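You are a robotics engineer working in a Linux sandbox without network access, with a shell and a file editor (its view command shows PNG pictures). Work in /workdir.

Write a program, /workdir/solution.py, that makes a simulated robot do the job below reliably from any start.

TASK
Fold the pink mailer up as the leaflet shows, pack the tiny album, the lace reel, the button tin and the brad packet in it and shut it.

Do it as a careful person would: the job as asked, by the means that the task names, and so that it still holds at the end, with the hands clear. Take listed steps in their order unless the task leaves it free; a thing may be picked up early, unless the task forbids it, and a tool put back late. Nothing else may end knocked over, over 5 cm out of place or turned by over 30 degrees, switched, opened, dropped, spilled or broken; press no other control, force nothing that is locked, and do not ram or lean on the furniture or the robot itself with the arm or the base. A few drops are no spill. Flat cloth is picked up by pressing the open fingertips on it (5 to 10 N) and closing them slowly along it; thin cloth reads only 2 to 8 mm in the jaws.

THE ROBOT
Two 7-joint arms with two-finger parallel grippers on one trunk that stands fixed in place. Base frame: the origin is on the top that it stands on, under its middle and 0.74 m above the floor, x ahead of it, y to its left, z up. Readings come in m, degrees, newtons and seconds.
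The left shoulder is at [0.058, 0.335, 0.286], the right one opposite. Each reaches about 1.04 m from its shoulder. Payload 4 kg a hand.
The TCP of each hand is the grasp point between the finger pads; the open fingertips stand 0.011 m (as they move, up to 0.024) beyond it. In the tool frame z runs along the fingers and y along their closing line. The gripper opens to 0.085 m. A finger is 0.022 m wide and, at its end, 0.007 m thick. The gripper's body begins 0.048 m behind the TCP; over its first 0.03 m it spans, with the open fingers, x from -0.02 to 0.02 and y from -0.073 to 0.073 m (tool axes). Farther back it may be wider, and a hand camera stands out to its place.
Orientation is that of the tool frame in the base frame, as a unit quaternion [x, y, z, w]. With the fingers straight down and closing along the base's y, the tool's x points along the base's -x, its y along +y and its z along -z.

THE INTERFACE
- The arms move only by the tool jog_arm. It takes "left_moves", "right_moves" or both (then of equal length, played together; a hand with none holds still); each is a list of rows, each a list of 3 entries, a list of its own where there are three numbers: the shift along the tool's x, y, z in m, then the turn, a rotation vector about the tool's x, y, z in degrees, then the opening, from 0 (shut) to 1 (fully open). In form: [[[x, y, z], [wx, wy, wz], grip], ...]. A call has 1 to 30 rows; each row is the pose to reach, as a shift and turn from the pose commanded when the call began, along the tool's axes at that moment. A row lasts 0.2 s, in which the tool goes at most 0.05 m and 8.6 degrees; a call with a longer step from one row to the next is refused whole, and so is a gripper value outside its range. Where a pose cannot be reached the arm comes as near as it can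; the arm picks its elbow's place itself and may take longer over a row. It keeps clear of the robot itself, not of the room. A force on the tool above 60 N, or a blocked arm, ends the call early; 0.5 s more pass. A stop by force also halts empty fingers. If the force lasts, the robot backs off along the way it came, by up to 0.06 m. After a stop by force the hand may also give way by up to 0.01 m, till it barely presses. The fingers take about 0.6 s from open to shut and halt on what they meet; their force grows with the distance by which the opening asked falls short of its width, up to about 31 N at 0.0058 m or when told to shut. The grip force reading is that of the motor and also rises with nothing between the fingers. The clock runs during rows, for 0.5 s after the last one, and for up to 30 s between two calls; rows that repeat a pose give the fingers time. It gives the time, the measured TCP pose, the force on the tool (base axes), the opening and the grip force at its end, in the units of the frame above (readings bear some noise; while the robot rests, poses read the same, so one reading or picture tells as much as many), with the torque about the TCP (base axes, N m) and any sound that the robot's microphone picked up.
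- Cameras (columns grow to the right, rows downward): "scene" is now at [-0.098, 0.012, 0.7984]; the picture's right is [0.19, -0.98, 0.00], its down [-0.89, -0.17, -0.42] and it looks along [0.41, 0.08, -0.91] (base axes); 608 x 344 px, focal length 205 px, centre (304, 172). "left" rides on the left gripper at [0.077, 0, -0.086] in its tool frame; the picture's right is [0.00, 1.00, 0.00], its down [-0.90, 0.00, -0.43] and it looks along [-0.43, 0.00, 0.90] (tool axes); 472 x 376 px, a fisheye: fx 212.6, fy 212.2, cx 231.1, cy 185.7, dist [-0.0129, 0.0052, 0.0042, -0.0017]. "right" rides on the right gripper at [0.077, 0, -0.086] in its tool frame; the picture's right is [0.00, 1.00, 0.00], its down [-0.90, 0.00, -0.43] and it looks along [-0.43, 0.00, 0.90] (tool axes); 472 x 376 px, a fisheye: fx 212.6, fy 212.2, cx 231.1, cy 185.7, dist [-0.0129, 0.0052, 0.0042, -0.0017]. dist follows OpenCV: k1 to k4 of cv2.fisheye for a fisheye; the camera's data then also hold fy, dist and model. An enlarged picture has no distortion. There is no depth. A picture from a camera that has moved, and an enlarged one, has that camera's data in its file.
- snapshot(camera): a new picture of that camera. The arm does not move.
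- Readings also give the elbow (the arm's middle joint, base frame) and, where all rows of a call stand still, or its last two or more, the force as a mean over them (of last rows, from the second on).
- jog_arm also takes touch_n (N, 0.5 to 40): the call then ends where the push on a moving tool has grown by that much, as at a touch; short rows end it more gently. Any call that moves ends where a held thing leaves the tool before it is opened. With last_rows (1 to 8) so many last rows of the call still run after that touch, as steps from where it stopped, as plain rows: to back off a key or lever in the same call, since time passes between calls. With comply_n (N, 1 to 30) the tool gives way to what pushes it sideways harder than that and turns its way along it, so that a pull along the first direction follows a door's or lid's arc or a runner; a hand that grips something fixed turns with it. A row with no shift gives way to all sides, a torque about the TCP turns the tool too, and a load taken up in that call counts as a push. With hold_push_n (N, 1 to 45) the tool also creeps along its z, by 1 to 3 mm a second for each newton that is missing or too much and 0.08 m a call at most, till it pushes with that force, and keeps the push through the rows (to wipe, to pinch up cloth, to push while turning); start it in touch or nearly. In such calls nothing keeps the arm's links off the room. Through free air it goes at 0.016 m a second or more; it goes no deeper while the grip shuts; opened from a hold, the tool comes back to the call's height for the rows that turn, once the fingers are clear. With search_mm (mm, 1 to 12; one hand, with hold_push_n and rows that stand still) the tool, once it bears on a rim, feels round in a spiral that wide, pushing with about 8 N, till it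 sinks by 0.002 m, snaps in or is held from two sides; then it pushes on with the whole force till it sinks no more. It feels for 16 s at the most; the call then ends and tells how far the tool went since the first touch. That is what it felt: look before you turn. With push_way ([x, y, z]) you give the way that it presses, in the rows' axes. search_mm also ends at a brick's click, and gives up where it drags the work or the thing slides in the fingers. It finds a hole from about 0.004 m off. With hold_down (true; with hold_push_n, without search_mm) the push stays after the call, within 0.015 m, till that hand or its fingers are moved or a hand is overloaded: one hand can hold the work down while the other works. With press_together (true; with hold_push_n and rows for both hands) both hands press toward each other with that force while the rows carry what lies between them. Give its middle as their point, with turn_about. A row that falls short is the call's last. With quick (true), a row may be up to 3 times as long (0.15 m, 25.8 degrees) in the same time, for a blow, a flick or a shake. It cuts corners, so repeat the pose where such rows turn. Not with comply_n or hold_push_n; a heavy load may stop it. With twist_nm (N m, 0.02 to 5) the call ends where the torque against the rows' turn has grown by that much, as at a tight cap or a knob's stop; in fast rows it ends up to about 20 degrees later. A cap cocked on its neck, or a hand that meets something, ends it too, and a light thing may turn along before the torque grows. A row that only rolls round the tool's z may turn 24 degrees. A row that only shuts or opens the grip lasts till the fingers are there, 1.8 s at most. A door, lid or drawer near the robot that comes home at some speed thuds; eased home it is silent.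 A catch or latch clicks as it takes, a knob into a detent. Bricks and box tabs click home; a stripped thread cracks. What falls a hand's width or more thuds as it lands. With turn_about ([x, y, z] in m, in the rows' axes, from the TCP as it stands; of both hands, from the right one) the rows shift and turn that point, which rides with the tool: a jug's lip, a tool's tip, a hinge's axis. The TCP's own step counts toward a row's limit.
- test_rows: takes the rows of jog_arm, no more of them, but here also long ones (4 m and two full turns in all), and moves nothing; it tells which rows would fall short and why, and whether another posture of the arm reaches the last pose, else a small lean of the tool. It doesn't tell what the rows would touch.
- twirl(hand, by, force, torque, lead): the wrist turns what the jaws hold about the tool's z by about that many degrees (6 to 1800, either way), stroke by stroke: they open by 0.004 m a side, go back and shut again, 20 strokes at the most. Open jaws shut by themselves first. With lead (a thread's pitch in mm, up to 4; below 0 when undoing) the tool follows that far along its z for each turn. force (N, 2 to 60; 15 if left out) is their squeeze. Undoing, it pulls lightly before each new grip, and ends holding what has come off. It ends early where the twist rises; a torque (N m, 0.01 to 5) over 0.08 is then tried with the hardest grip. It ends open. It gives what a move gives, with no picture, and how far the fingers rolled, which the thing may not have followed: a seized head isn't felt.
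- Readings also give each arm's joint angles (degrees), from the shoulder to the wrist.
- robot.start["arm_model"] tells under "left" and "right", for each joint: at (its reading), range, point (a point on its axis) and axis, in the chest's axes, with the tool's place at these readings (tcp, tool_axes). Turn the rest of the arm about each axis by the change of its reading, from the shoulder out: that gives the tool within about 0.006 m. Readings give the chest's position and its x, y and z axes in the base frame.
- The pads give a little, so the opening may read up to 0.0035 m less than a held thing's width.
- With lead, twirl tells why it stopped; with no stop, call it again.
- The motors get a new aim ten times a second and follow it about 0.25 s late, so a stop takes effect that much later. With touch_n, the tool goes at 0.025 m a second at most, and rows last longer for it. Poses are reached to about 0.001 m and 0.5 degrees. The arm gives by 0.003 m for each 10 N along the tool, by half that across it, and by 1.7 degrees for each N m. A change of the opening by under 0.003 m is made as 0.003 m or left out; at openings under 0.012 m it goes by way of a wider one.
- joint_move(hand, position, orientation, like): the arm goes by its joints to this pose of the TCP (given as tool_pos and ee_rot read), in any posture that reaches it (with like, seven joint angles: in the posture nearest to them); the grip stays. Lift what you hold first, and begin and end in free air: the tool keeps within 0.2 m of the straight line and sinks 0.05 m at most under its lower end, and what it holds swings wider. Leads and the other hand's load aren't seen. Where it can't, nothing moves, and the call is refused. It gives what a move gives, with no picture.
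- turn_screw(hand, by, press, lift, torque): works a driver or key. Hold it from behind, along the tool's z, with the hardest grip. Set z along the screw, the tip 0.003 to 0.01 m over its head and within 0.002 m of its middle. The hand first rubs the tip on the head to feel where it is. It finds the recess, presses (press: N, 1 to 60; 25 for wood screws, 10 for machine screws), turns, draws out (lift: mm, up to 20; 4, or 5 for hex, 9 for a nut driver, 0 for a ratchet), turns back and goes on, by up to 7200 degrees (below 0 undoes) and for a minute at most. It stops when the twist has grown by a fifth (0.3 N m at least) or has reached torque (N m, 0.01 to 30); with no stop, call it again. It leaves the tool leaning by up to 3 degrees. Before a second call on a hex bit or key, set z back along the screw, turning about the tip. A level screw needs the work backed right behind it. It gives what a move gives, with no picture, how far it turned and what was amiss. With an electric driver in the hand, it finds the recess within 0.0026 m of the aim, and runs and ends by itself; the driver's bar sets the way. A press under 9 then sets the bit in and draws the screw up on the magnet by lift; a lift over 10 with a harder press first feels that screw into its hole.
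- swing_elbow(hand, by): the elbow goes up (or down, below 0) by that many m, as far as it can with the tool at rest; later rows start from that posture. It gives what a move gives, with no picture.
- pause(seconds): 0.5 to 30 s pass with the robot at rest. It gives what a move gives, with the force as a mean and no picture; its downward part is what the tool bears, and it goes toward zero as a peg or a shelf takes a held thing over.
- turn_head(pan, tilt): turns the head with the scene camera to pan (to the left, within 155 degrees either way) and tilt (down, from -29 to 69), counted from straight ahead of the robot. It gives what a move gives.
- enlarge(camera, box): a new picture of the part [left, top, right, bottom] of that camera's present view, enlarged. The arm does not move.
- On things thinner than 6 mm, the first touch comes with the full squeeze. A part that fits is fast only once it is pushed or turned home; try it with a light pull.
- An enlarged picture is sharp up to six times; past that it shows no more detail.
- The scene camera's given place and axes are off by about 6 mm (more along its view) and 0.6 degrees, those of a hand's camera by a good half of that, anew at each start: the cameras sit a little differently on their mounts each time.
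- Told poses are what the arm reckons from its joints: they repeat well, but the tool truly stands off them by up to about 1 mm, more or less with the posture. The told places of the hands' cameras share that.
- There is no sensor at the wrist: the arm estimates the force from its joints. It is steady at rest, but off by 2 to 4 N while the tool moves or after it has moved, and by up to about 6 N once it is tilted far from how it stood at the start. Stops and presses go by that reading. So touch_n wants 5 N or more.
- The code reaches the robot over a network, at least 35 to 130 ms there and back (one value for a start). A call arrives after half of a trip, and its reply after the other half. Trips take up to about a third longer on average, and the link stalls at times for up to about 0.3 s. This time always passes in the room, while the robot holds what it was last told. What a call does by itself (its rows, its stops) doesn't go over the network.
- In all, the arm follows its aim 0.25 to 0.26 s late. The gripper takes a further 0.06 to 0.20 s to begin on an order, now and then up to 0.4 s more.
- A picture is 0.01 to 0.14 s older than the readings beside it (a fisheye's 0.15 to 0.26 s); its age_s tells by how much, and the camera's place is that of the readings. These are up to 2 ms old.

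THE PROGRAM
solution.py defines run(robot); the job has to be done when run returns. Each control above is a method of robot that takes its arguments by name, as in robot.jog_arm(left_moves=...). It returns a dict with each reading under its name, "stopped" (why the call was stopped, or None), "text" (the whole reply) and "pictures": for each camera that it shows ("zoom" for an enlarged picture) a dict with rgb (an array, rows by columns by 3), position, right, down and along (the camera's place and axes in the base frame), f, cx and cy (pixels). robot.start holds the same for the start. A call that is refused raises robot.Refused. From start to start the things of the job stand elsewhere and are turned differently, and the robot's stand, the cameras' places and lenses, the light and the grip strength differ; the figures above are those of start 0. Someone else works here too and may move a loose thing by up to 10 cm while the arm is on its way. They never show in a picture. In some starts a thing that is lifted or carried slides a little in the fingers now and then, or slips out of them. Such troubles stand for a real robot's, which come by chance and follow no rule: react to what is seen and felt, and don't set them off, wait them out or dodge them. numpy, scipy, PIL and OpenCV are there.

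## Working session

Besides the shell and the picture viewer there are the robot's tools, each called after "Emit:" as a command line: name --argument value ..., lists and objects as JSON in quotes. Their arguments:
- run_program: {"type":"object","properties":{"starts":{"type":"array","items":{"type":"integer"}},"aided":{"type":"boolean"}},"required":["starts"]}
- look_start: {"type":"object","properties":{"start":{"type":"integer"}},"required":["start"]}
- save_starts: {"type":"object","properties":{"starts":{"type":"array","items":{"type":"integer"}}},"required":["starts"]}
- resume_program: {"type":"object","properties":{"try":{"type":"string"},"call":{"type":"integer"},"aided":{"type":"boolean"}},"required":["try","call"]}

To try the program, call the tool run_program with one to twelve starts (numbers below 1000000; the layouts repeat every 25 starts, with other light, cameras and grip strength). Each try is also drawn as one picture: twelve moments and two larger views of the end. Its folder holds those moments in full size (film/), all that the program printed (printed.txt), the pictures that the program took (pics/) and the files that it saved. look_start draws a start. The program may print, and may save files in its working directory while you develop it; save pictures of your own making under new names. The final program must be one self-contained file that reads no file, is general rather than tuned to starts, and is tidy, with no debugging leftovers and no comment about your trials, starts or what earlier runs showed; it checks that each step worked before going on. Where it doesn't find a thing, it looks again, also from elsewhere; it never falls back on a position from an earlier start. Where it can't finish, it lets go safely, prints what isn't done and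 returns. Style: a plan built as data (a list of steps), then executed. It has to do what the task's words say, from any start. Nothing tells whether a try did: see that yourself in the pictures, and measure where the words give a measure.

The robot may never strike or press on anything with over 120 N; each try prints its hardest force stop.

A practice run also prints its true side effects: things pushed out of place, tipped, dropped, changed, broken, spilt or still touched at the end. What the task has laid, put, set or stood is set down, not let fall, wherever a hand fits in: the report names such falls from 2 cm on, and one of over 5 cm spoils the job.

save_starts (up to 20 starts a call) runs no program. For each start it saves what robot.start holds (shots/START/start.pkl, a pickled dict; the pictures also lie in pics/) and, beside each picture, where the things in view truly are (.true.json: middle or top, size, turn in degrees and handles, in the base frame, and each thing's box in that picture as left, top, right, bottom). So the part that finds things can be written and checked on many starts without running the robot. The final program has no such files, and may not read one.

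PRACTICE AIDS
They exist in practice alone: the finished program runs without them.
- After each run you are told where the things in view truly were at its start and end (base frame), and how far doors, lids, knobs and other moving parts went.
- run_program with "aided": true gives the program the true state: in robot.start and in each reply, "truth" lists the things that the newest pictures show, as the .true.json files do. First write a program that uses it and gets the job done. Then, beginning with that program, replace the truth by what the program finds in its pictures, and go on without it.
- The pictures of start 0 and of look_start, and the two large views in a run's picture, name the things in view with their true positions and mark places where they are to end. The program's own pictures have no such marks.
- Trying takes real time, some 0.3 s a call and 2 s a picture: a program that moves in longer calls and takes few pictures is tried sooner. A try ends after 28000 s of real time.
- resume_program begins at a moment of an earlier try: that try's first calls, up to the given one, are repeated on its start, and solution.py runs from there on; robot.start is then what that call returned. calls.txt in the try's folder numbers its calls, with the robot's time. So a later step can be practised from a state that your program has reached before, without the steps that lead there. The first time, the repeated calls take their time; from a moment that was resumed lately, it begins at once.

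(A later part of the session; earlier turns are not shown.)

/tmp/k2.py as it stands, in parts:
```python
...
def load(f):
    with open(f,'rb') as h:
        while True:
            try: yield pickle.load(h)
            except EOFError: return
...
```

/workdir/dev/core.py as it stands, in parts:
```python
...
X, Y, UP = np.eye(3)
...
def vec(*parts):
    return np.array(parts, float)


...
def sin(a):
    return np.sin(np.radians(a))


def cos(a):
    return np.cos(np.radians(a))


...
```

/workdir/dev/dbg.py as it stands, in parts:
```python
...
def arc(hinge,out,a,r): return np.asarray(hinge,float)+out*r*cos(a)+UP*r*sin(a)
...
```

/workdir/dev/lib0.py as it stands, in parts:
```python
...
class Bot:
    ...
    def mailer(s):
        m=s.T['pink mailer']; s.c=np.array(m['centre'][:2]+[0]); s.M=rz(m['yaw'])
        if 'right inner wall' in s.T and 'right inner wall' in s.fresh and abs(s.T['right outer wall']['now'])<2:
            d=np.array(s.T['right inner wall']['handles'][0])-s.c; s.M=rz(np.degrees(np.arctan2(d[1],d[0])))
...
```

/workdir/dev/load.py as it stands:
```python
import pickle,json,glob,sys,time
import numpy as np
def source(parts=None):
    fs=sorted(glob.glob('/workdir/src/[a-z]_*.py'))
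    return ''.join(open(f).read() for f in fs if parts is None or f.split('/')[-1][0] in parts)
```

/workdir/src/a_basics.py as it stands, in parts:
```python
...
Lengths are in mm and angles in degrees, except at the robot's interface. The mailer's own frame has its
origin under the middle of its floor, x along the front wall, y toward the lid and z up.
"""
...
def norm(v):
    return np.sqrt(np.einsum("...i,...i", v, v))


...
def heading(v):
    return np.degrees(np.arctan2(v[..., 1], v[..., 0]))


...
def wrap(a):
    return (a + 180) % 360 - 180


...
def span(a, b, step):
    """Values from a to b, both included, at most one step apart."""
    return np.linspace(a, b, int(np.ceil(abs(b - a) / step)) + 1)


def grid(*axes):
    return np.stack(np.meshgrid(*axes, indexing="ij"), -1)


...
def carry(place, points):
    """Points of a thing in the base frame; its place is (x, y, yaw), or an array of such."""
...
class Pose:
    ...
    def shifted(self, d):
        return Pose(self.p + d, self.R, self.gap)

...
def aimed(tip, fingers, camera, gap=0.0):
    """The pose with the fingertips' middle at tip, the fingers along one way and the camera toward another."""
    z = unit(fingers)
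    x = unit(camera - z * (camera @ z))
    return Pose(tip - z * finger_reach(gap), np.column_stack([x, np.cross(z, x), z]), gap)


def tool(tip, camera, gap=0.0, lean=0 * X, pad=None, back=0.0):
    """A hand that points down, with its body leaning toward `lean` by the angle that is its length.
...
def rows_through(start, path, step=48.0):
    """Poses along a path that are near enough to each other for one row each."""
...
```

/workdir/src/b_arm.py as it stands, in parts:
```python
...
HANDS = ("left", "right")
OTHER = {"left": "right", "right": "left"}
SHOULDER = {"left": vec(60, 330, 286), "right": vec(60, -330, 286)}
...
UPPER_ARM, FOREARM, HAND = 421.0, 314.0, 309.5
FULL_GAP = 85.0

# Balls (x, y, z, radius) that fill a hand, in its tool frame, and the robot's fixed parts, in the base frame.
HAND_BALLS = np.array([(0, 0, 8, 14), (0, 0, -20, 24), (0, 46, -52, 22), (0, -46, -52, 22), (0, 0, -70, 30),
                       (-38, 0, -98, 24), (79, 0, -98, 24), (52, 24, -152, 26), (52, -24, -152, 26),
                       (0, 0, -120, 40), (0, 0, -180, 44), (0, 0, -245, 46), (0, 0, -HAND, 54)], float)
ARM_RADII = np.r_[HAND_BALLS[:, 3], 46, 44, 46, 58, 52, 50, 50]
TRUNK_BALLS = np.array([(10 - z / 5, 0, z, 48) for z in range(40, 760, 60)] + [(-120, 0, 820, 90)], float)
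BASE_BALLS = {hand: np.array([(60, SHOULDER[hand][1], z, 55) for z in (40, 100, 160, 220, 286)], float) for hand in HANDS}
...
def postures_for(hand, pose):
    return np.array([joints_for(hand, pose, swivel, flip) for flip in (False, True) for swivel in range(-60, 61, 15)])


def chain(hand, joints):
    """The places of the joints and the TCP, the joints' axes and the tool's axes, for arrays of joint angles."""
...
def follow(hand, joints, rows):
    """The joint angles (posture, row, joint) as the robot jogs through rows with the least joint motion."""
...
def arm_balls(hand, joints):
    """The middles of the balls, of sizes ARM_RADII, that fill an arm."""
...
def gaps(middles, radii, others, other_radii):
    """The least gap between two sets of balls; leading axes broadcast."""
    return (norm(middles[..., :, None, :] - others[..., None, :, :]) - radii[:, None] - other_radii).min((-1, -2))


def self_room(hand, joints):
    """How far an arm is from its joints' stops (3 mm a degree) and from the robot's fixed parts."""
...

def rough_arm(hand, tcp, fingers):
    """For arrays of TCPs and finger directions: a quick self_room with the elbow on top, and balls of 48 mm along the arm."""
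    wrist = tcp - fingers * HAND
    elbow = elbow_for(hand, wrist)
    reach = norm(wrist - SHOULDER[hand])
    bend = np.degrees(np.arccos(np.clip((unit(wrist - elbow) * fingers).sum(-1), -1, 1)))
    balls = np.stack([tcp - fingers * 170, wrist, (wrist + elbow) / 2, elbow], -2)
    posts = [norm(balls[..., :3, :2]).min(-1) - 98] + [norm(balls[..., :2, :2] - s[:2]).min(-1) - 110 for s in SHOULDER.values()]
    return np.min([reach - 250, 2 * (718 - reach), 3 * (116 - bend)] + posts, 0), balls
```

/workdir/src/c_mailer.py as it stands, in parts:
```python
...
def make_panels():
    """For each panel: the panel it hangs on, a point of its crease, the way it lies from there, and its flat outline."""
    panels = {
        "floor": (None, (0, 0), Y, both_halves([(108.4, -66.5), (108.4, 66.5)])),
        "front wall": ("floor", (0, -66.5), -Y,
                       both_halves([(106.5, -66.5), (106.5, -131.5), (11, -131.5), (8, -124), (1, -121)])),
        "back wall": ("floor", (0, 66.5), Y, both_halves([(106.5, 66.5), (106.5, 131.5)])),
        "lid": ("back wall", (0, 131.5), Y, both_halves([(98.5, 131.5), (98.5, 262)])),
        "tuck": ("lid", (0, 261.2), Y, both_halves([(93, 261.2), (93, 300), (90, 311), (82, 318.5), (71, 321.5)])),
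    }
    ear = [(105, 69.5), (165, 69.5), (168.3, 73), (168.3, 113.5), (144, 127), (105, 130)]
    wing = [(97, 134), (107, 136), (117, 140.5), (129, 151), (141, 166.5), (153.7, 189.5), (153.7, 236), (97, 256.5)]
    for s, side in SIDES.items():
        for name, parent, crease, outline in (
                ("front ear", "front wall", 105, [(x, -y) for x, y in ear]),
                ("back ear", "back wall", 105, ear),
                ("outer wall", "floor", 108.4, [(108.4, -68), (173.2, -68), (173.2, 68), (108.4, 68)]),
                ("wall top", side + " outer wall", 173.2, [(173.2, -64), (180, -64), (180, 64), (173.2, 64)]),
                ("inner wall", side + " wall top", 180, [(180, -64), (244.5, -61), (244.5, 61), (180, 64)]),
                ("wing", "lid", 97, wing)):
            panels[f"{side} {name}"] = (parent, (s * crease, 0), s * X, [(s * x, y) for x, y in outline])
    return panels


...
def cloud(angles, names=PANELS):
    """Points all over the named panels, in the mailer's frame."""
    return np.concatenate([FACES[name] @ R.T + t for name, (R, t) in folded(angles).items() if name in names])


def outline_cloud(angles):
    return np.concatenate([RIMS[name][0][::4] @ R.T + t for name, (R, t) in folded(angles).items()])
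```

View /workdir/pics/s.png

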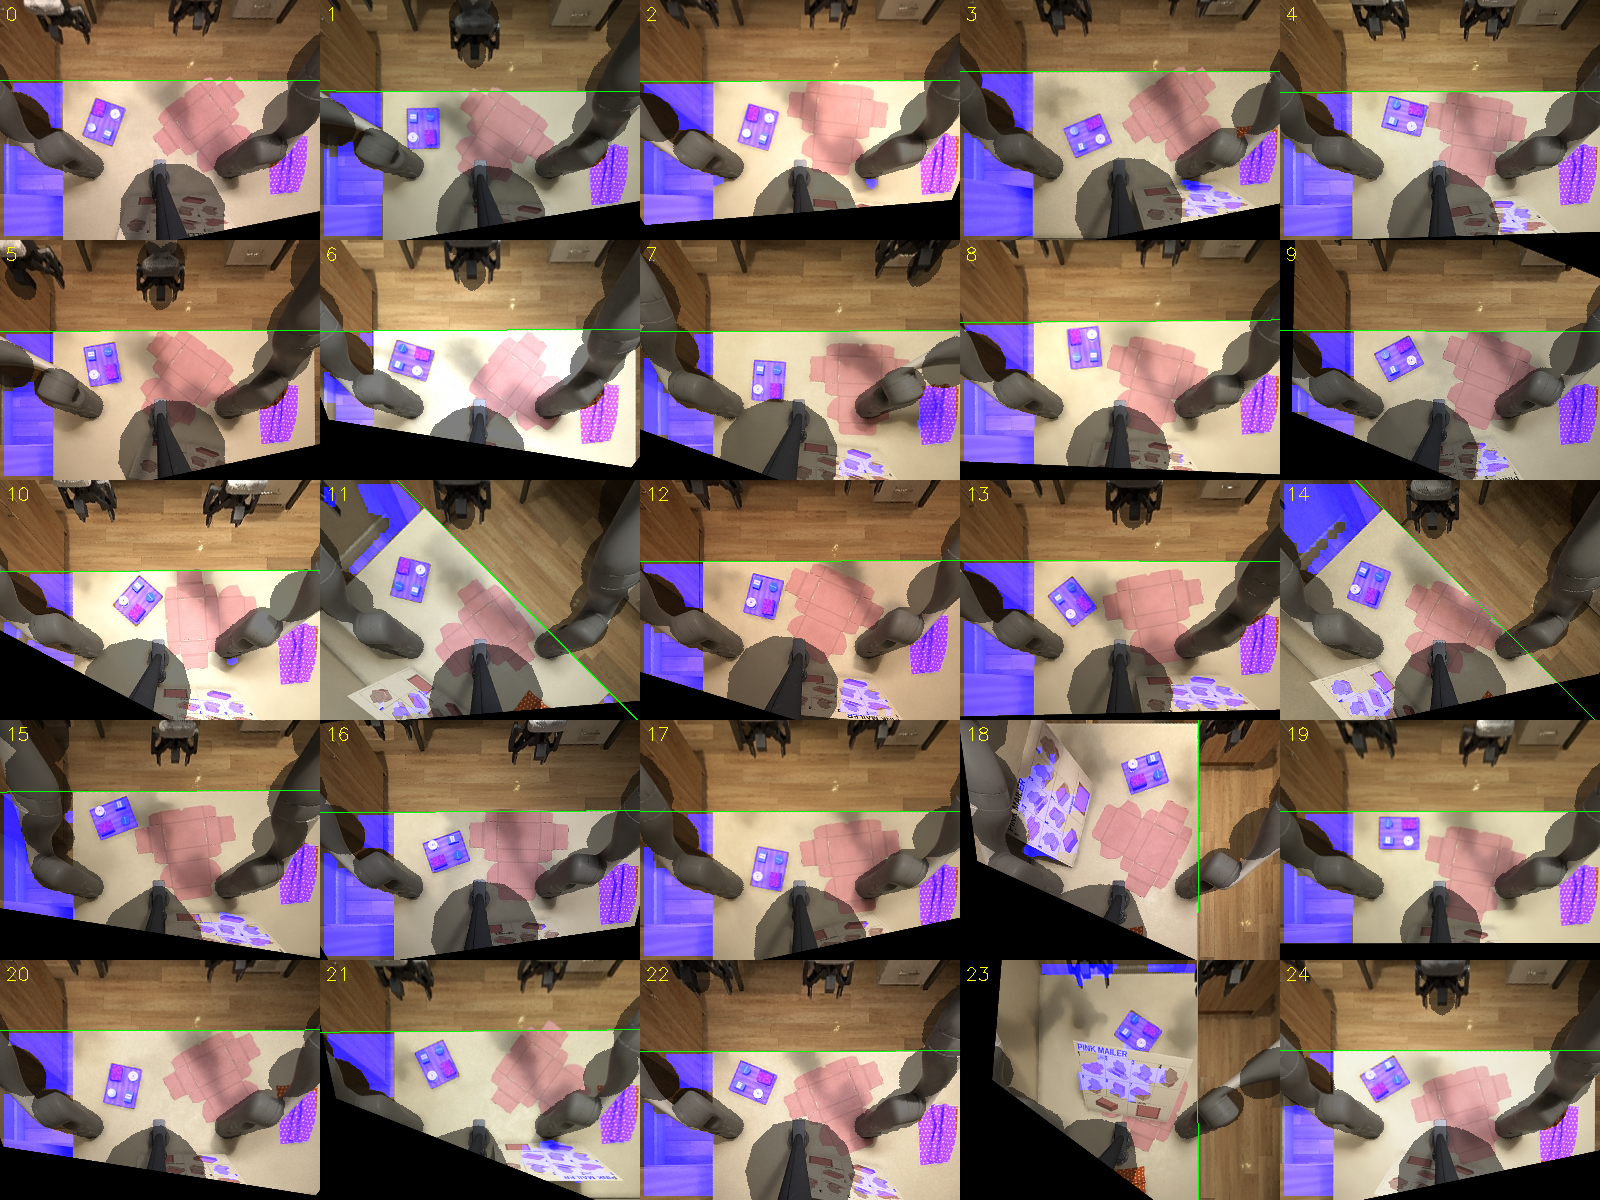

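```bash
cd /workdir/src && python3 - <<'E'
p='b_arm.py'; s=open(p).read()
s=s.replace("[(10 - z / 5, 0, z, 48) for z in range(40, 760, 60)]","[(10 - z / 4, 0, z, 48 - z / 25) for z in range(40, 760, 60)]")
open(p,'w').write(s)
E
cat > f_strokes.py <<'E'
# ---------------------------------------------------------------- strokes, in the mailer's frame
# Each begins and ends in free air. s is the side that the hand works from: -1 left, 1 right.
# A crease springs back by about half, so flaps are folded far past their place and held there a moment.

@dataclass
class Move:
    poses: list
    step: float = 48.0      # the longest way in a row
    dwell: float = 0.0      # seconds of rest afterwards
    until: float = 0.0      # if given, the move ends once the hand bears down with this force


def hook(crease, out, length, camera):
    """Presses a pad on the cut edge of a flat flap and lifts it by that, so that it stays off the table."""
    def at(angle, beyond, z=0.0):
        return tool(arc(crease, out, angle, length + beyond) + UP * z, camera, 40, out * 8, pad=out)

    return [Move([at(0, 12, 60), at(0, 7, 6)]), Move([at(0, 6, 2), at(0, 6)], 3),
            Move([at(0, -11)] * 2 + [at(a, -11) for a in span(5, 60, 5)], 5),
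            Move([at(55, 12), at(40, 32), at(40, 32, 40)])]


def push_front_wall(s, start, end, dwell):
    def at(angle, radius=50):
        lean = s * X * np.interp(angle, [30, 90], [0, 15]) - Y * np.interp(angle, [20, 60, 130], [45, 20, 0])
        return tool(arc(vec(s * 60, -66.5, 1.5), -Y, angle, radius), s * X, 0, lean, pad=Y, back=9)

    outside = at(start).shifted(-Y * 35)
    return [Move([outside.shifted(UP * 70), outside]), Move([at(a) for a in span(start, end, 10)], 20, dwell),
            Move([at(a) for a in span(end, 70, 15)] + [at(70, 100)])]


def behind_back_wall(s, angle, radius):
    """Shut fingers behind the back wall or lid, with the hand flat enough to pass behind the wing."""
    up, back = arc(0 * X, Y, angle, 1), arc(0 * X, Y, angle - 90, 1)
    rise, tilt = np.interp(angle, [5, 50, 100, 150], [0, 35, 35, 20]), np.interp(angle, [0, 45, 90, 150], [0, 20, 25, 62])
    body = (s * X * cos(rise) + up * sin(rise)) * cos(tilt) + back * sin(tilt)
    return aimed(vec(s * 78, 66.5, 1.5) + up * radius + back * (1.5 + 11 * cos(tilt)), -body, back)


def lift_back_wall(s):
    """Gets under the lid where it hangs over the table's edge."""
    def at(angle):
        return behind_back_wall(s, angle, np.interp(angle, [15, 60], [115, 58]))

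    beside = at(-18).shifted(s * X * 115)
    return [Move([beside.shifted(UP * 150 + s * X * 15), beside]), Move([at(a) for a in span(-18, 97, 8)], 30),
            Move([at(70), at(40), at(40).shifted(s * X * 110), at(40).shifted(s * X * 110 + UP * 50)])]


def push_back_wall(s, start, end, dwell):
    def at(angle):
        return behind_back_wall(s, angle, np.interp(angle, [30, 60], [75, 54]))

    away = at(72).shifted(Y * 25)
    return [Move([at(start).shifted(s * X * 115 + UP * 60), at(start).shifted(s * X * 115)]),
            Move([at(a) for a in span(start, end, 10)], 30, dwell),
            Move([at(a) for a in span(end, 72, 12)] + [away, away.shifted(s * X * 115 + UP * 30)])]


def swing(s, w, angle):
    """For a flap on an upright crease of the front (w = -1) or back (1): the way it points and the way it moves."""
    return s * X * cos(angle) - w * Y * sin(angle), -s * X * sin(angle) - w * Y * cos(angle)


def fold_ear(s, w, lean=0 * X):
    def at(angle, radius=44, z=14):
        along, ahead = swing(s, w, angle)
        if w > 0:
            tilt = s * X * np.interp(angle, [0, 60, 150], [50, 45, 10]) - Y * np.interp(angle, [0, 90], [0, 24])
            z += np.interp(angle, [40, 120], [18, 0])
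        else:
            tilt = s * X * 8 - ahead * 10 + lean
        return tool(vec(s * 105, w * 66.5, z) + along * radius - ahead * 13, s * X, 0, tilt)

    start, entry = (-40, [at(-40, 110, 70), at(-40, 110)]) if w > 0 else (-68, [at(-68, 44, 105)])
    return [Move(entry + [at(a) for a in span(start, 155, 15)], dwell=3),
            Move([at(a) for a in span(155, 60, 15)] + [at(60, 75), at(60, 75, 100)])]


def roll_side_wall(s):
    """Stands the side up, rolls its inner wall over the ears, and presses the ridge with the palm so the tabs click."""
    out = s * X

    def lift(angle):
        lean = out * np.interp(angle, [30, 100], [45, 22]) - Y * np.interp(angle, [20, 70], [0, 12])
        return tool(arc(vec(s * 108.4, -18, 0), out, angle, 112), Y, 0, lean, pad=-out, back=9)

    def roll(angle, gap):
        touch = arc(vec(s * 105, -18, 70), out, angle, 45) + arc(0 * X, out, angle - 90, 3)
        lean = out * np.interp(angle, [90, 180, 230], [25, 5, 0]) - Y * 12
        return tool(touch, Y, gap, lean, pad=-out, back=9 * np.clip(2 * sin(angle), 0, 1))

    def squeeze(gap, z, x=110.5):
        return tool(vec(s * x, -18, z), Y, gap, -Y * 12, pad=out)

    def press(gap, z):
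        return tool(vec(s * 105, 5, z), Y, gap, -Y * 36)

    outside = lift(8.3).shifted(out * 45)
    rolling = ((140, 0), (155, 10), (160, 35), (165, 62), (185, 62), (200, 60), (215, 54), (228, 46))
    return [Move([outside.shifted(UP * 60), outside]),
            Move([lift(a) for a in span(8.3, 105, 7)], 22),
            Move([roll(*state) for state in rolling], 10),
            Move([squeeze(36, 31), squeeze(28, 28), squeeze(20, 26)] + [squeeze(14, 25, 112)] * 2 + [press(14, 28)], dwell=0.5),
            Move([press(8, 28)] * 4 + [press(8, 10)], 4),
            Move([press(8, z) for z in span(7, -14, 3)], until=44),
            Move([press(8, 15)] + [press(30, 25)] * 3 + [press(30, 110)])]


def on_lid(lid, from_tuck=0.0):
    """A point on the lid's middle line, this far short of the tuck's crease; the lid stands upright at 0 and is shut at 90."""
    return vec(0, 66.5, 66.5) + lid_way(lid) * (129.7 - from_tuck)


def lid_way(angle):
    return UP * cos(angle) - Y * sin(angle)


def bend_tuck(s):
    """Pinches the tuck from the side and twists it about its crease."""
    def at(angle, gap, beside=0):
        return aimed(on_lid(-3) + lid_way(angle) * 30 + s * X * (64 + beside), -s * X, -lid_way(angle), gap)

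    return [Move([at(0, 40, 70), at(0, 40)] + [at(0, 0)] * 4 + [at(a, 0) for a in span(0, 122, 7)]),
            Move([at(a, 0) for a in span(122, 65, 7)] + [at(65, 30)] * 3 + [at(65, 30, 110)])]


def fold_wing(s):
    def at(angle, radius=44):
        along, ahead = swing(s, 1, angle)
        lean = s * X * np.interp(angle, [0, 90], [30, 45]) - Y * np.interp(angle, [0, 90, 150], [0, 10, 30])
        return tool(vec(s * 97, 66.5, 132) + along * radius - ahead * 13, s * X, 0, lean)

    return [Move([at(-45, 110)] + [at(a) for a in span(-45, 176, 12)], dwell=4),
            Move([at(a) for a in span(176, 60, 12)] + [at(60, 100)])]


def shut_lid(s):
    """Tips the lid forward, straddles its corner to bend the tuck behind the front wall, and pushes it home."""
    def rear_pad(lid, from_tuck, gap, lean):
        return tool(on_lid(lid, from_tuck) + lid_way(lid - 90) * 1.5 - s * X * 25, s * X, gap, Y * lean, pad=Y)

    def straddle(lid, tuck, on_tuck):
        rear = on_lid(lid, 45) + lid_way(lid - 90) * 1.5
        front = on_lid(lid) + lid_way(lid + tuck) * on_tuck + lid_way(lid + tuck - 90) * 1.5
        lean = np.degrees(np.arctan2(rear[2] - front[2], rear[1] - front[1]))
        return tool((rear + front) / 2 - s * X * 25, s * X, norm(rear - front), -Y * lean)

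    first, last = rear_pad(-16, 25, 85, 20), rear_pad(93, 30, 65, 8)
    return [Move([first.shifted(UP * 95), first]),
            Move([rear_pad(a, 25, 85, 20) for a in span(-16, 32, 6)], 15),
            Move([straddle(32, 63, 45)], 8),
            Move([straddle(a, 63, 42) for a in span(32, 45, 5)]
                 + [straddle(45, a, np.interp(a, [60, 110], [42, 33])) for a in span(63, 110, 5)], 15),
            Move([straddle(a, 110, 33) for a in span(50, 73, 5)]
                 + [rear_pad(72, 45, 56, -10), rear_pad(72, 40, 65, 0)] + [rear_pad(a, 30, 65, 8) for a in span(73, 93, 5)], 6),
            Move([last.shifted(UP * 100)], 25)]


def pinch_front_wall(s, lean, gap, z=0.0):
    return tool(vec(s * 35, -66.5, 33 + z), s * X, gap, s * X * lean)


def holder(x, y, camera, lean):
    """Shut fingers just over flat card, to hold the mailer down."""
    return tool(vec(x, y, CARD + 1 + 11 * sin(norm(lean))), camera, 0, lean)


def wall_holder(s, camera):
    """The lower pad of a slanted hand just over a finished side wall."""
    return tool(vec(s * 106, 0, 71), camera, 35, s * X * 55, pad=-s * X)


def set_in(slot, camera, lean, gap, z=0.0):
    """The grip on a good that lies at its slot, or this far over it."""
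    return tool(vec(*slot, CARD + GRIP_HEIGHT + z), camera, gap, -Y * lean)


# ---------------------------------------------------------------- the plan

@dataclass
class Way:
    """One way to do a step: a stroke, the poses in which the other hand may hold, and what it needs of the table."""
    moves: list
    holders: list = field(default_factory=list)
    on_table: list = field(default_factory=list)
    off_table: list = field(default_factory=list)
    grip: tuple = None

    @property
    def poses(self):
        return [pose for move in self.moves for pose in move.poses]


@dataclass
class Step:
    """A fold is done once its panel stands at `least` degrees, a packing step once its good lies in the mailer."""
    name: str
    ways: list
    panel: str = None
    least: float = 0.0
    leaves: dict = field(default_factory=dict)
    good: str = None


def make_plan(first):
    """The steps in the leaflet's order; `first` is the side that goes first."""
    both = (first, -first)

    def near_back(s):
        return [holder(s * 45, 50, Y, Y * y + s * X * x) for x, y in ((14, 12), (32, 8), (10, 32))]

    def inside(s):
        return [holder(s * 45, -8, s * X, s * X * lean) for lean in (10, 22)]

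    def on_wall(s):
        return [wall_holder(s, Y), wall_holder(s, -Y)]

    def beyond_edge(s):
        return [(s * 70, 104), (s * 240, 104)]

    def ears(wall, angle):
        return {f"{side} {wall} ear": angle for side in SIDES.values()}

    plan = [
        Step("hook the front wall up",
             [Way(hook(vec(s * 45, -66.5, 0), -Y, 65, c * X), near_back(s)) for s in both for c in both],
             "front wall", 14, {"front wall": 25}),
        Step("fold the front wall", [Way(push_front_wall(-s, 16, 168, 5), near_back(s)) for s in both],
             "front wall", 76, {"front wall": 92, **ears("front", -35)}),
        Step("lift the back wall",
             [Way(lift_back_wall(s), [holder(-s * 30, -10, -s * X, -s * X * lean) for lean in (10, 30)], [], beyond_edge(s))
              for s in both], "back wall", 35, {"back wall": 48}),
        Step("fold the back wall",
             [Way(push_back_wall(s, 28, 160, 18), [holder(-s * 212, 0, -s * X, -s * X * 8 + Y * y) for y in (0, 25, -25)],
                  [(-s * 212, 20)], beyond_edge(s)) for s in both],
             "back wall", 76, {"back wall": 90, "lid": -3, **ears("back", -18)}),
    ]
    for s in both:
        for w, wall in ((1, "back"), (-1, "front")):
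            ear, leans = f"{SIDES[s]} {wall} ear", [0 * X] if w > 0 else [0 * X, s * X * 22]
            plan.append(Step(f"fold the {ear} in", [Way(fold_ear(s, w, lean), inside(-s)) for lean in leans], ear, 72, {ear: 88}))
    plan += [
        Step("square the front wall", [Way(push_front_wall(s, 60, 100, 0.5), inside(-s)) for s in both],
             "front wall", 86, {"front wall": 90}),
        Step("square the back wall", [Way(push_back_wall(s, 60, 98, 0.5), inside(-s)) for s in both],
             "back wall", 86, {"back wall": 90}),
    ]
    for s in both:
        outer, top, inner = (f"{SIDES[s]} {part}" for part in ("outer wall", "wall top", "inner wall"))
        flap = [(s * 244, 0)]
        plan += [
            Step(f"hook the {inner} up", [Way(hook(vec(s * 176.6, 0, 0), s * X, 68, Y), inside(-s), flap)], inner, 14, {inner: 24}),
            Step(f"roll the {SIDES[s]} side in", [Way(roll_side_wall(s), inside(-s))], outer, 84, {outer: 90, top: 90, inner: 90}),
        ]
    for name, good in GOODS.items():
        ways = [Way([Move([set_in(good.slot, c * Y, lean, good.width + 7, z) for z in (CARRY_HEIGHT, 0)])], grip=(c, lean))
                for c, lean in good.grips]
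        plan.append(Step(f"pack the {name}", ways, good=name))
    plan.append(Step("bend the tuck", [Way(bend_tuck(s), on_wall(-s)) for s in both], "tuck", 50, {"tuck": 63}))
    for s in both:
        wing = f"{SIDES[s]} wing"
        plan.append(Step(f"fold the {wing} in", [Way(fold_wing(s), on_wall(-s))], wing, 83, {wing: 91}))
    plan.append(Step("shut the lid", [Way(shut_lid(s), on_wall(-s)) for s in both], "lid", 86, {"lid": 91, "tuck": 90}))
    return plan


E
cat > e_goods.py <<'E'
# ---------------------------------------------------------------- the goods

GRIP_HEIGHT, CARRY_HEIGHT = 9.0, 82.0


@dataclass
class Good:
    """Its size across the grip, along it and up; its slot in the mailer; and the grips (camera side, lean) that fit there."""
    width: float
    length: float
    height: float
    round: bool
    slot: tuple
    grips: tuple


BACK_ROW, FRONT_ROW = ((-1, 14), (-1, 30)), ((-1, 6), (1, 10))
GOODS = {
    "tiny album": Good(70, 54, 20, False, (26, 29), BACK_ROW),
    "lace reel": Good(46, 46, 19, True, (-36, -26), FRONT_ROW),
    "button tin": Good(44, 44, 19, True, (36, -26), FRONT_ROW),
    "brad packet": Good(36, 52, 18, False, (-43, 29), BACK_ROW),
}


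E
cat > g_planner.py <<'E'
# ---------------------------------------------------------------- where to do each step

DRAG_COST = 1.0
PINCHES = [(hand, s, lean) for hand in HANDS for s in SIDES for lean in (0, 22, -22)]


def flat_points(points):
    return np.c_[points, np.zeros(len(points))]


def arms_at(hand, places, poses):
    """rough_arm for poses of the mailer's frame, at each of its places."""
    tcp, fingers = np.array([p.p for p in poses]), np.array([p.R[:, 2] for p in poses])
    return rough_arm(hand, carry(places, tcp), carry(places * UP, fingers))


def key_poses(poses, count=7):
    """A few poses whose wrists lie as far apart as can be."""
    wrists, keys = np.array([p.p - p.R[:, 2] * HAND for p in poses]), [0]
    while len(keys) < min(count, len(poses)):
        keys.append(norm(wrists[:, None] - wrists[keys]).min(1).argmax())
    return [poses[i] for i in keys]


def penalty(room):
    return np.where(room < 0, np.inf, np.clip(1 - room / 40, 0, 1) ** 2)


@dataclass
class Choice:
    """A way to do a step, with the hand and postures in which it was rehearsed."""
    room: float
    way: Way
    hand: str
    joints: np.ndarray
    holder: Pose = None
    holder_joints: np.ndarray = None


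class Planner:
    """Finds places on the table at which the arms can do the steps, and ways to drag the mailer there."""

    def __init__(self, table, eye):
        self.table, self.eye = table, eye
        steps = grid(span(90, 430, 20), span(-600, 600, 20), np.arange(0, 360, 10))
        places = table.out * (table.offset - steps[..., :1]) + np.cross(UP, table.out) * steps[..., 1:2]
        places[..., 2] = wrap(heading(table.out) - 90 + steps[..., 2])
        usable = (places[..., 0] > 100) & (norm(places[..., :2]) < 720)
        index = np.where(usable, np.cumsum(usable).reshape(usable.shape) - 1, -1)
        pairs = [(index[:-1], index[1:]), (index[:, :-1], index[:, 1:]), (index, np.roll(index, 1, 2))]
        links = np.concatenate([np.c_[a.ravel(), b.ravel()] for a, b in pairs])
        self.places, self.links = places[usable], links[(links >= 0).all(1)]

    @staticmethod
    def distance(a, b):
        return norm(np.concatenate([(a - b)[..., :2], 3 * wrap(a - b)[..., 2:]], -1))

    def nearest(self, place):
        return self.distance(self.places, place).argmin()

    def lying_room(self, places, angles):
        """How far the mailer is from other things, from the robot and from tipping over the edge."""
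        points = outline_cloud(angles)
        room = np.minimum(self.table.room(carry(places, points[points[:, 2] < 40])).min(-1),
                          self.table.inside(carry(places, cloud(angles).mean(0))))
        raised = points[points[:, 2] > 12][::3]
        for post in [0 * X, *SHOULDER.values()] if len(raised) else []:
            room = np.minimum(room, norm(carry(places, raised)[..., :2] - post[:2]).min(-1) - 55)
        return room

    def way_room(self, places, way, hand):
        """A quick estimate of the room that the arms have for a way, at each place."""
        room = np.full(len(places), 60.0)
        if way.on_table:
            room[self.table.inside(carry(places, flat_points(way.on_table))).min(-1) < 4] = -99
        if way.off_table:
            room[self.table.inside(carry(places, flat_points(way.off_table))).max(-1) > -4] = -99
        low = np.concatenate([p.p + HAND_BALLS[:, :3] @ p.R.T for p in way.poses + way.holders])
        low = low[low[:, 2] - np.resize(HAND_BALLS[:, 3], len(low)) < 28]
        live = np.flatnonzero(room > 0)
        if len(low):
            low = low[np.unique(np.round(low[:, :2] / 30), axis=0, return_index=True)[1]]
            room[live] = np.minimum(room[live], 2 * (self.table.room(carry(places[live], low)).min(-1) - 12))
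            live = np.flatnonzero(room > 0)
        own, balls = arms_at(hand, places[live], key_poses(way.poses))
        room[live] = np.minimum(room[live], own.min(-1))
        if way.holders:
            balls, live = balls[room[live] > -10], live[room[live] > -10]
            other, other_balls = arms_at(OTHER[hand], places[live], way.holders)
            apart = norm(balls.reshape(len(live), 1, 4 * balls.shape[1], 1, 3) - other_balls[:, :, None]).min((-1, -2)) - 96
            room[live] = np.minimum(room[live], np.minimum(other, apart).max(-1))
        return room

    def step_cost(self, places, options, angles):
        """What it costs to do a step at each place, given its options (way, hand)."""
        cost = penalty(2 * (self.lying_room(places, angles) - 4))
        live = np.flatnonzero(np.isfinite(cost))
        cost[live] += penalty(np.max([self.way_room(places[live], *option) for option in options], 0))
        return cost + 0.04 * (1 - cos(places[:, 2] + 90 - heading(places - self.eye)))

    def look_ahead(self, plan, options):
        """For each step and place: the cost of doing it there and all the rest, and of the rest alone."""
        angles, costs = dict(FLAT), []
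        for step in plan:
            costs.append(self.step_cost(self.places, options(step), angles) if angles["front wall"] > 80 else 0)
            angles.update(step.leaves)
        table, rest = {}, np.zeros(len(self.places))
        for step, cost in zip(plan[::-1], costs[::-1]):
            table[step.name] = (cost + rest, rest)
            rest = np.minimum(cost + rest, DRAG_COST + np.min(cost + rest))
        return table

    def rehearse(self, place, way, hand, holders, before=()):
        """Runs a stroke on the arm model from many postures, beside each pose of the other hand, and keeps the roomiest."""
        poses = list(before) + [pose.at(place) for pose in way.poses]
        starts = postures_for(hand, poses[0])
        rows = rows_through(poses[0], poses)
        track = follow(hand, starts, rows)
        strayed = norm(chain(hand, track)[0][:, :, 7] - np.array([row.p for row in rows])).max(1) > 3
        track = track[:, np.unique(np.linspace(0, len(rows) - 1, 24).astype(int))]
        balls = arm_balls(hand, track)
        room = np.minimum(np.where(strayed, -99, self_room(hand, track).min(1)), (balls[:, :, -8:, 2] - 70).min((1, 2)))
        unease = posture_unease(track).mean(1)
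        best = None
        for pose in holders or [None]:
            other = OTHER[hand]
            postures = PARKED[other][None] if pose is None else postures_for(other, pose.at(place))
            apart = gaps(balls[:, None], ARM_RADII, arm_balls(other, postures)[None, :, None], ARM_RADII).min(-1)
            rooms = np.minimum(np.minimum(room[:, None], apart + 15), self_room(other, postures))
            score = np.minimum(rooms, 45) - unease[:, None] - posture_unease(postures)
            i, j = np.unravel_index(score.argmax(), score.shape)
            if best is None or rooms[i, j] > best.room + 10 and best.room < 30:
                best = Choice(rooms[i, j], way, hand, starts[i], pose, postures[j])
        return best

    def choose(self, place, options, holding=None):
        """The best of the options (way, hand) at this place; keeping the hold (hand, pose) that is on counts for one."""
        def held(way, hand):
            return [pose for pose in way.holders if holding and holding[0] != hand and np.allclose(pose.p, holding[1].p)
                    and np.allclose(pose.R, holding[1].R)]

        rooms = [self.way_room(place[None], *option)[0] for option in options]
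        order = sorted(range(len(options)), key=lambda i: -rooms[i] - 30 * bool(held(*options[i])))
        best = None
        for way, hand in (options[i] for i in order[:4] if rooms[i] > -40):
            choice = self.rehearse(place, way, hand, held(way, hand) + way.holders)
            if best is None or choice.room > best.room + 5:
                best = choice
            if best.room > 20:
                break
        return best if best and best.room > 0 else None

    def pinch_room(self, places, pinch):
        hand, s, lean = pinch
        pose = pinch_front_wall(s, lean, 0)
        room, balls = arms_at(hand, places, [pose, pose.shifted(UP * 80)])
        twist = wrap(places[:, 2] + heading(s * X) - heading(balls[:, 0, 1] - SHOULDER[hand]))
        return np.minimum(room.min(-1), 3 * (158 - abs(twist)))

    def route(self, place, angles, goal_cost, accept):
        """The first leg (pinch, places) of the cheapest way to drag the mailer to a place that `accept` agrees to."""
        def toll(places):
            return 1 + (np.maximum(28 - self.lying_room(places, angles), 0) / 5) ** 2

        n, (a, b), here = len(self.places), self.links.T, self.nearest(place)
        tolls = toll(self.places)
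        edges = []
        for layer, pinch in enumerate(PINCHES, 1):
            room = self.pinch_room(self.places, pinch)
            room[here] = min(self.pinch_room(place[None], pinch)[0], room[here] + 20)
            price = tolls + 4 * penalty(room) + (pinch[2] != 0) / 4
            cost = self.distance(self.places[a], self.places[b]) * (price[a] + price[b]) / 3000
            ok, stops = np.isfinite(cost), np.flatnonzero((room > 0) & ((tolls < 8) | (np.arange(n) == here)))
            edges += [np.c_[a[ok] + layer * n, b[ok] + layer * n, cost[ok]],
                      np.c_[stops, stops + layer * n, DRAG_COST / 2 + penalty(room[stops]) / 4]]
        edges = np.concatenate(edges)
        graph = sparse.csr_matrix((edges[:, 2], edges[:, :2].T.astype(int)), shape=(n * (len(PINCHES) + 1),) * 2)
        spent, came_from = dijkstra(graph, directed=False, indices=here, return_predecessors=True)
        total = spent[:n] + goal_cost
        for _ in range(12):
            goal = total.argmin()
            if np.isinf(total[goal]):
                break
            if accept(self.places[goal]):
                nodes = [goal]
                while nodes[0] != here:
                    nodes.insert(0, came_from[nodes[0]])
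                if len(nodes) == 1:
                    return max(PINCHES, key=lambda pinch: self.pinch_room(place[None], pinch)[0]), [place, self.places[goal]]
                leg = list(itertools.takewhile(lambda node: node >= n, nodes[1:]))
                pinch = PINCHES[leg[0] // n - 1]
                return pinch, self.straighten([place] + [self.places[node % n] for node in leg[len(leg) > 1:]],
                                              lambda places: toll(places) + 4 * penalty(self.pinch_room(places, pinch)))
            total[self.distance(self.places, self.places[goal]) < 35] = np.inf
        return None

    def between(self, a, b, step):
        return a + np.r_[(b - a)[:2], wrap(b - a)[2]] * span(0, 1, step / max(self.distance(a, b), step))[:, None]

    def straighten(self, path, price):
        def cost(a, b):
            return self.distance(a, b) * price(self.between(a, b, 8)).mean()

        spent = np.r_[0, np.cumsum([min(cost(a, b), 1e5) for a, b in zip(path, path[1:])])]
        kept = [0]
        while kept[-1] < len(path) - 1:
            i = kept[-1]
            kept.append(next(j for j in range(len(path) - 1, i, -1) if j == i + 1 or cost(path[i], path[j]) <= spent[j] - spent[i]))
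        return [path[i] for i in kept]


E
python3 - <<'E'
p='b_arm.py'; s=open(p).read()
s=s.replace("FULL_GAP = 85.0\n","FULL_GAP = 85.0\nPARKED = {\"left\": vec(-15, 0, 0, 95, 0, 70, 0), \"right\": vec(-15, 0, 0, 95, 0, 70, 0)}\n")
s=s.replace('''def rough_arm(''','''def posture_unease(joints):
    """A small cost for a swung elbow and a turned-over wrist, which make the ways there long."""
    return abs(joints[..., 2]) / 10 + np.maximum(abs(joints[..., 4]) - 80, 0) / 6


def rough_arm(''')
open(p,'w').write(s)
E
cd ..; python3 - <<'E'
exec(open('dev/load.py').read()); exec(source('abcdefg'))
for h in HANDS: print(chain(h,PARKED[h])[0][[3,5,7]].round(), chain(h,PARKED[h])[2].round(2))
E
```

```text
[[ 60. 330. 707.]
 [362. 411. 680.]
 [440. 432. 381.]] [[ 0.93  0.26  0.25]
 [ 0.25 -0.97  0.07]
 [ 0.26 -0.   -0.97]]
[[  60. -330.  707.]
 [ 362. -411.  680.]
 [ 440. -432.  381.]] [[ 0.93 -0.26  0.25]
 [-0.25 -0.97 -0.07]
 [ 0.26 -0.   -0.97]]
```

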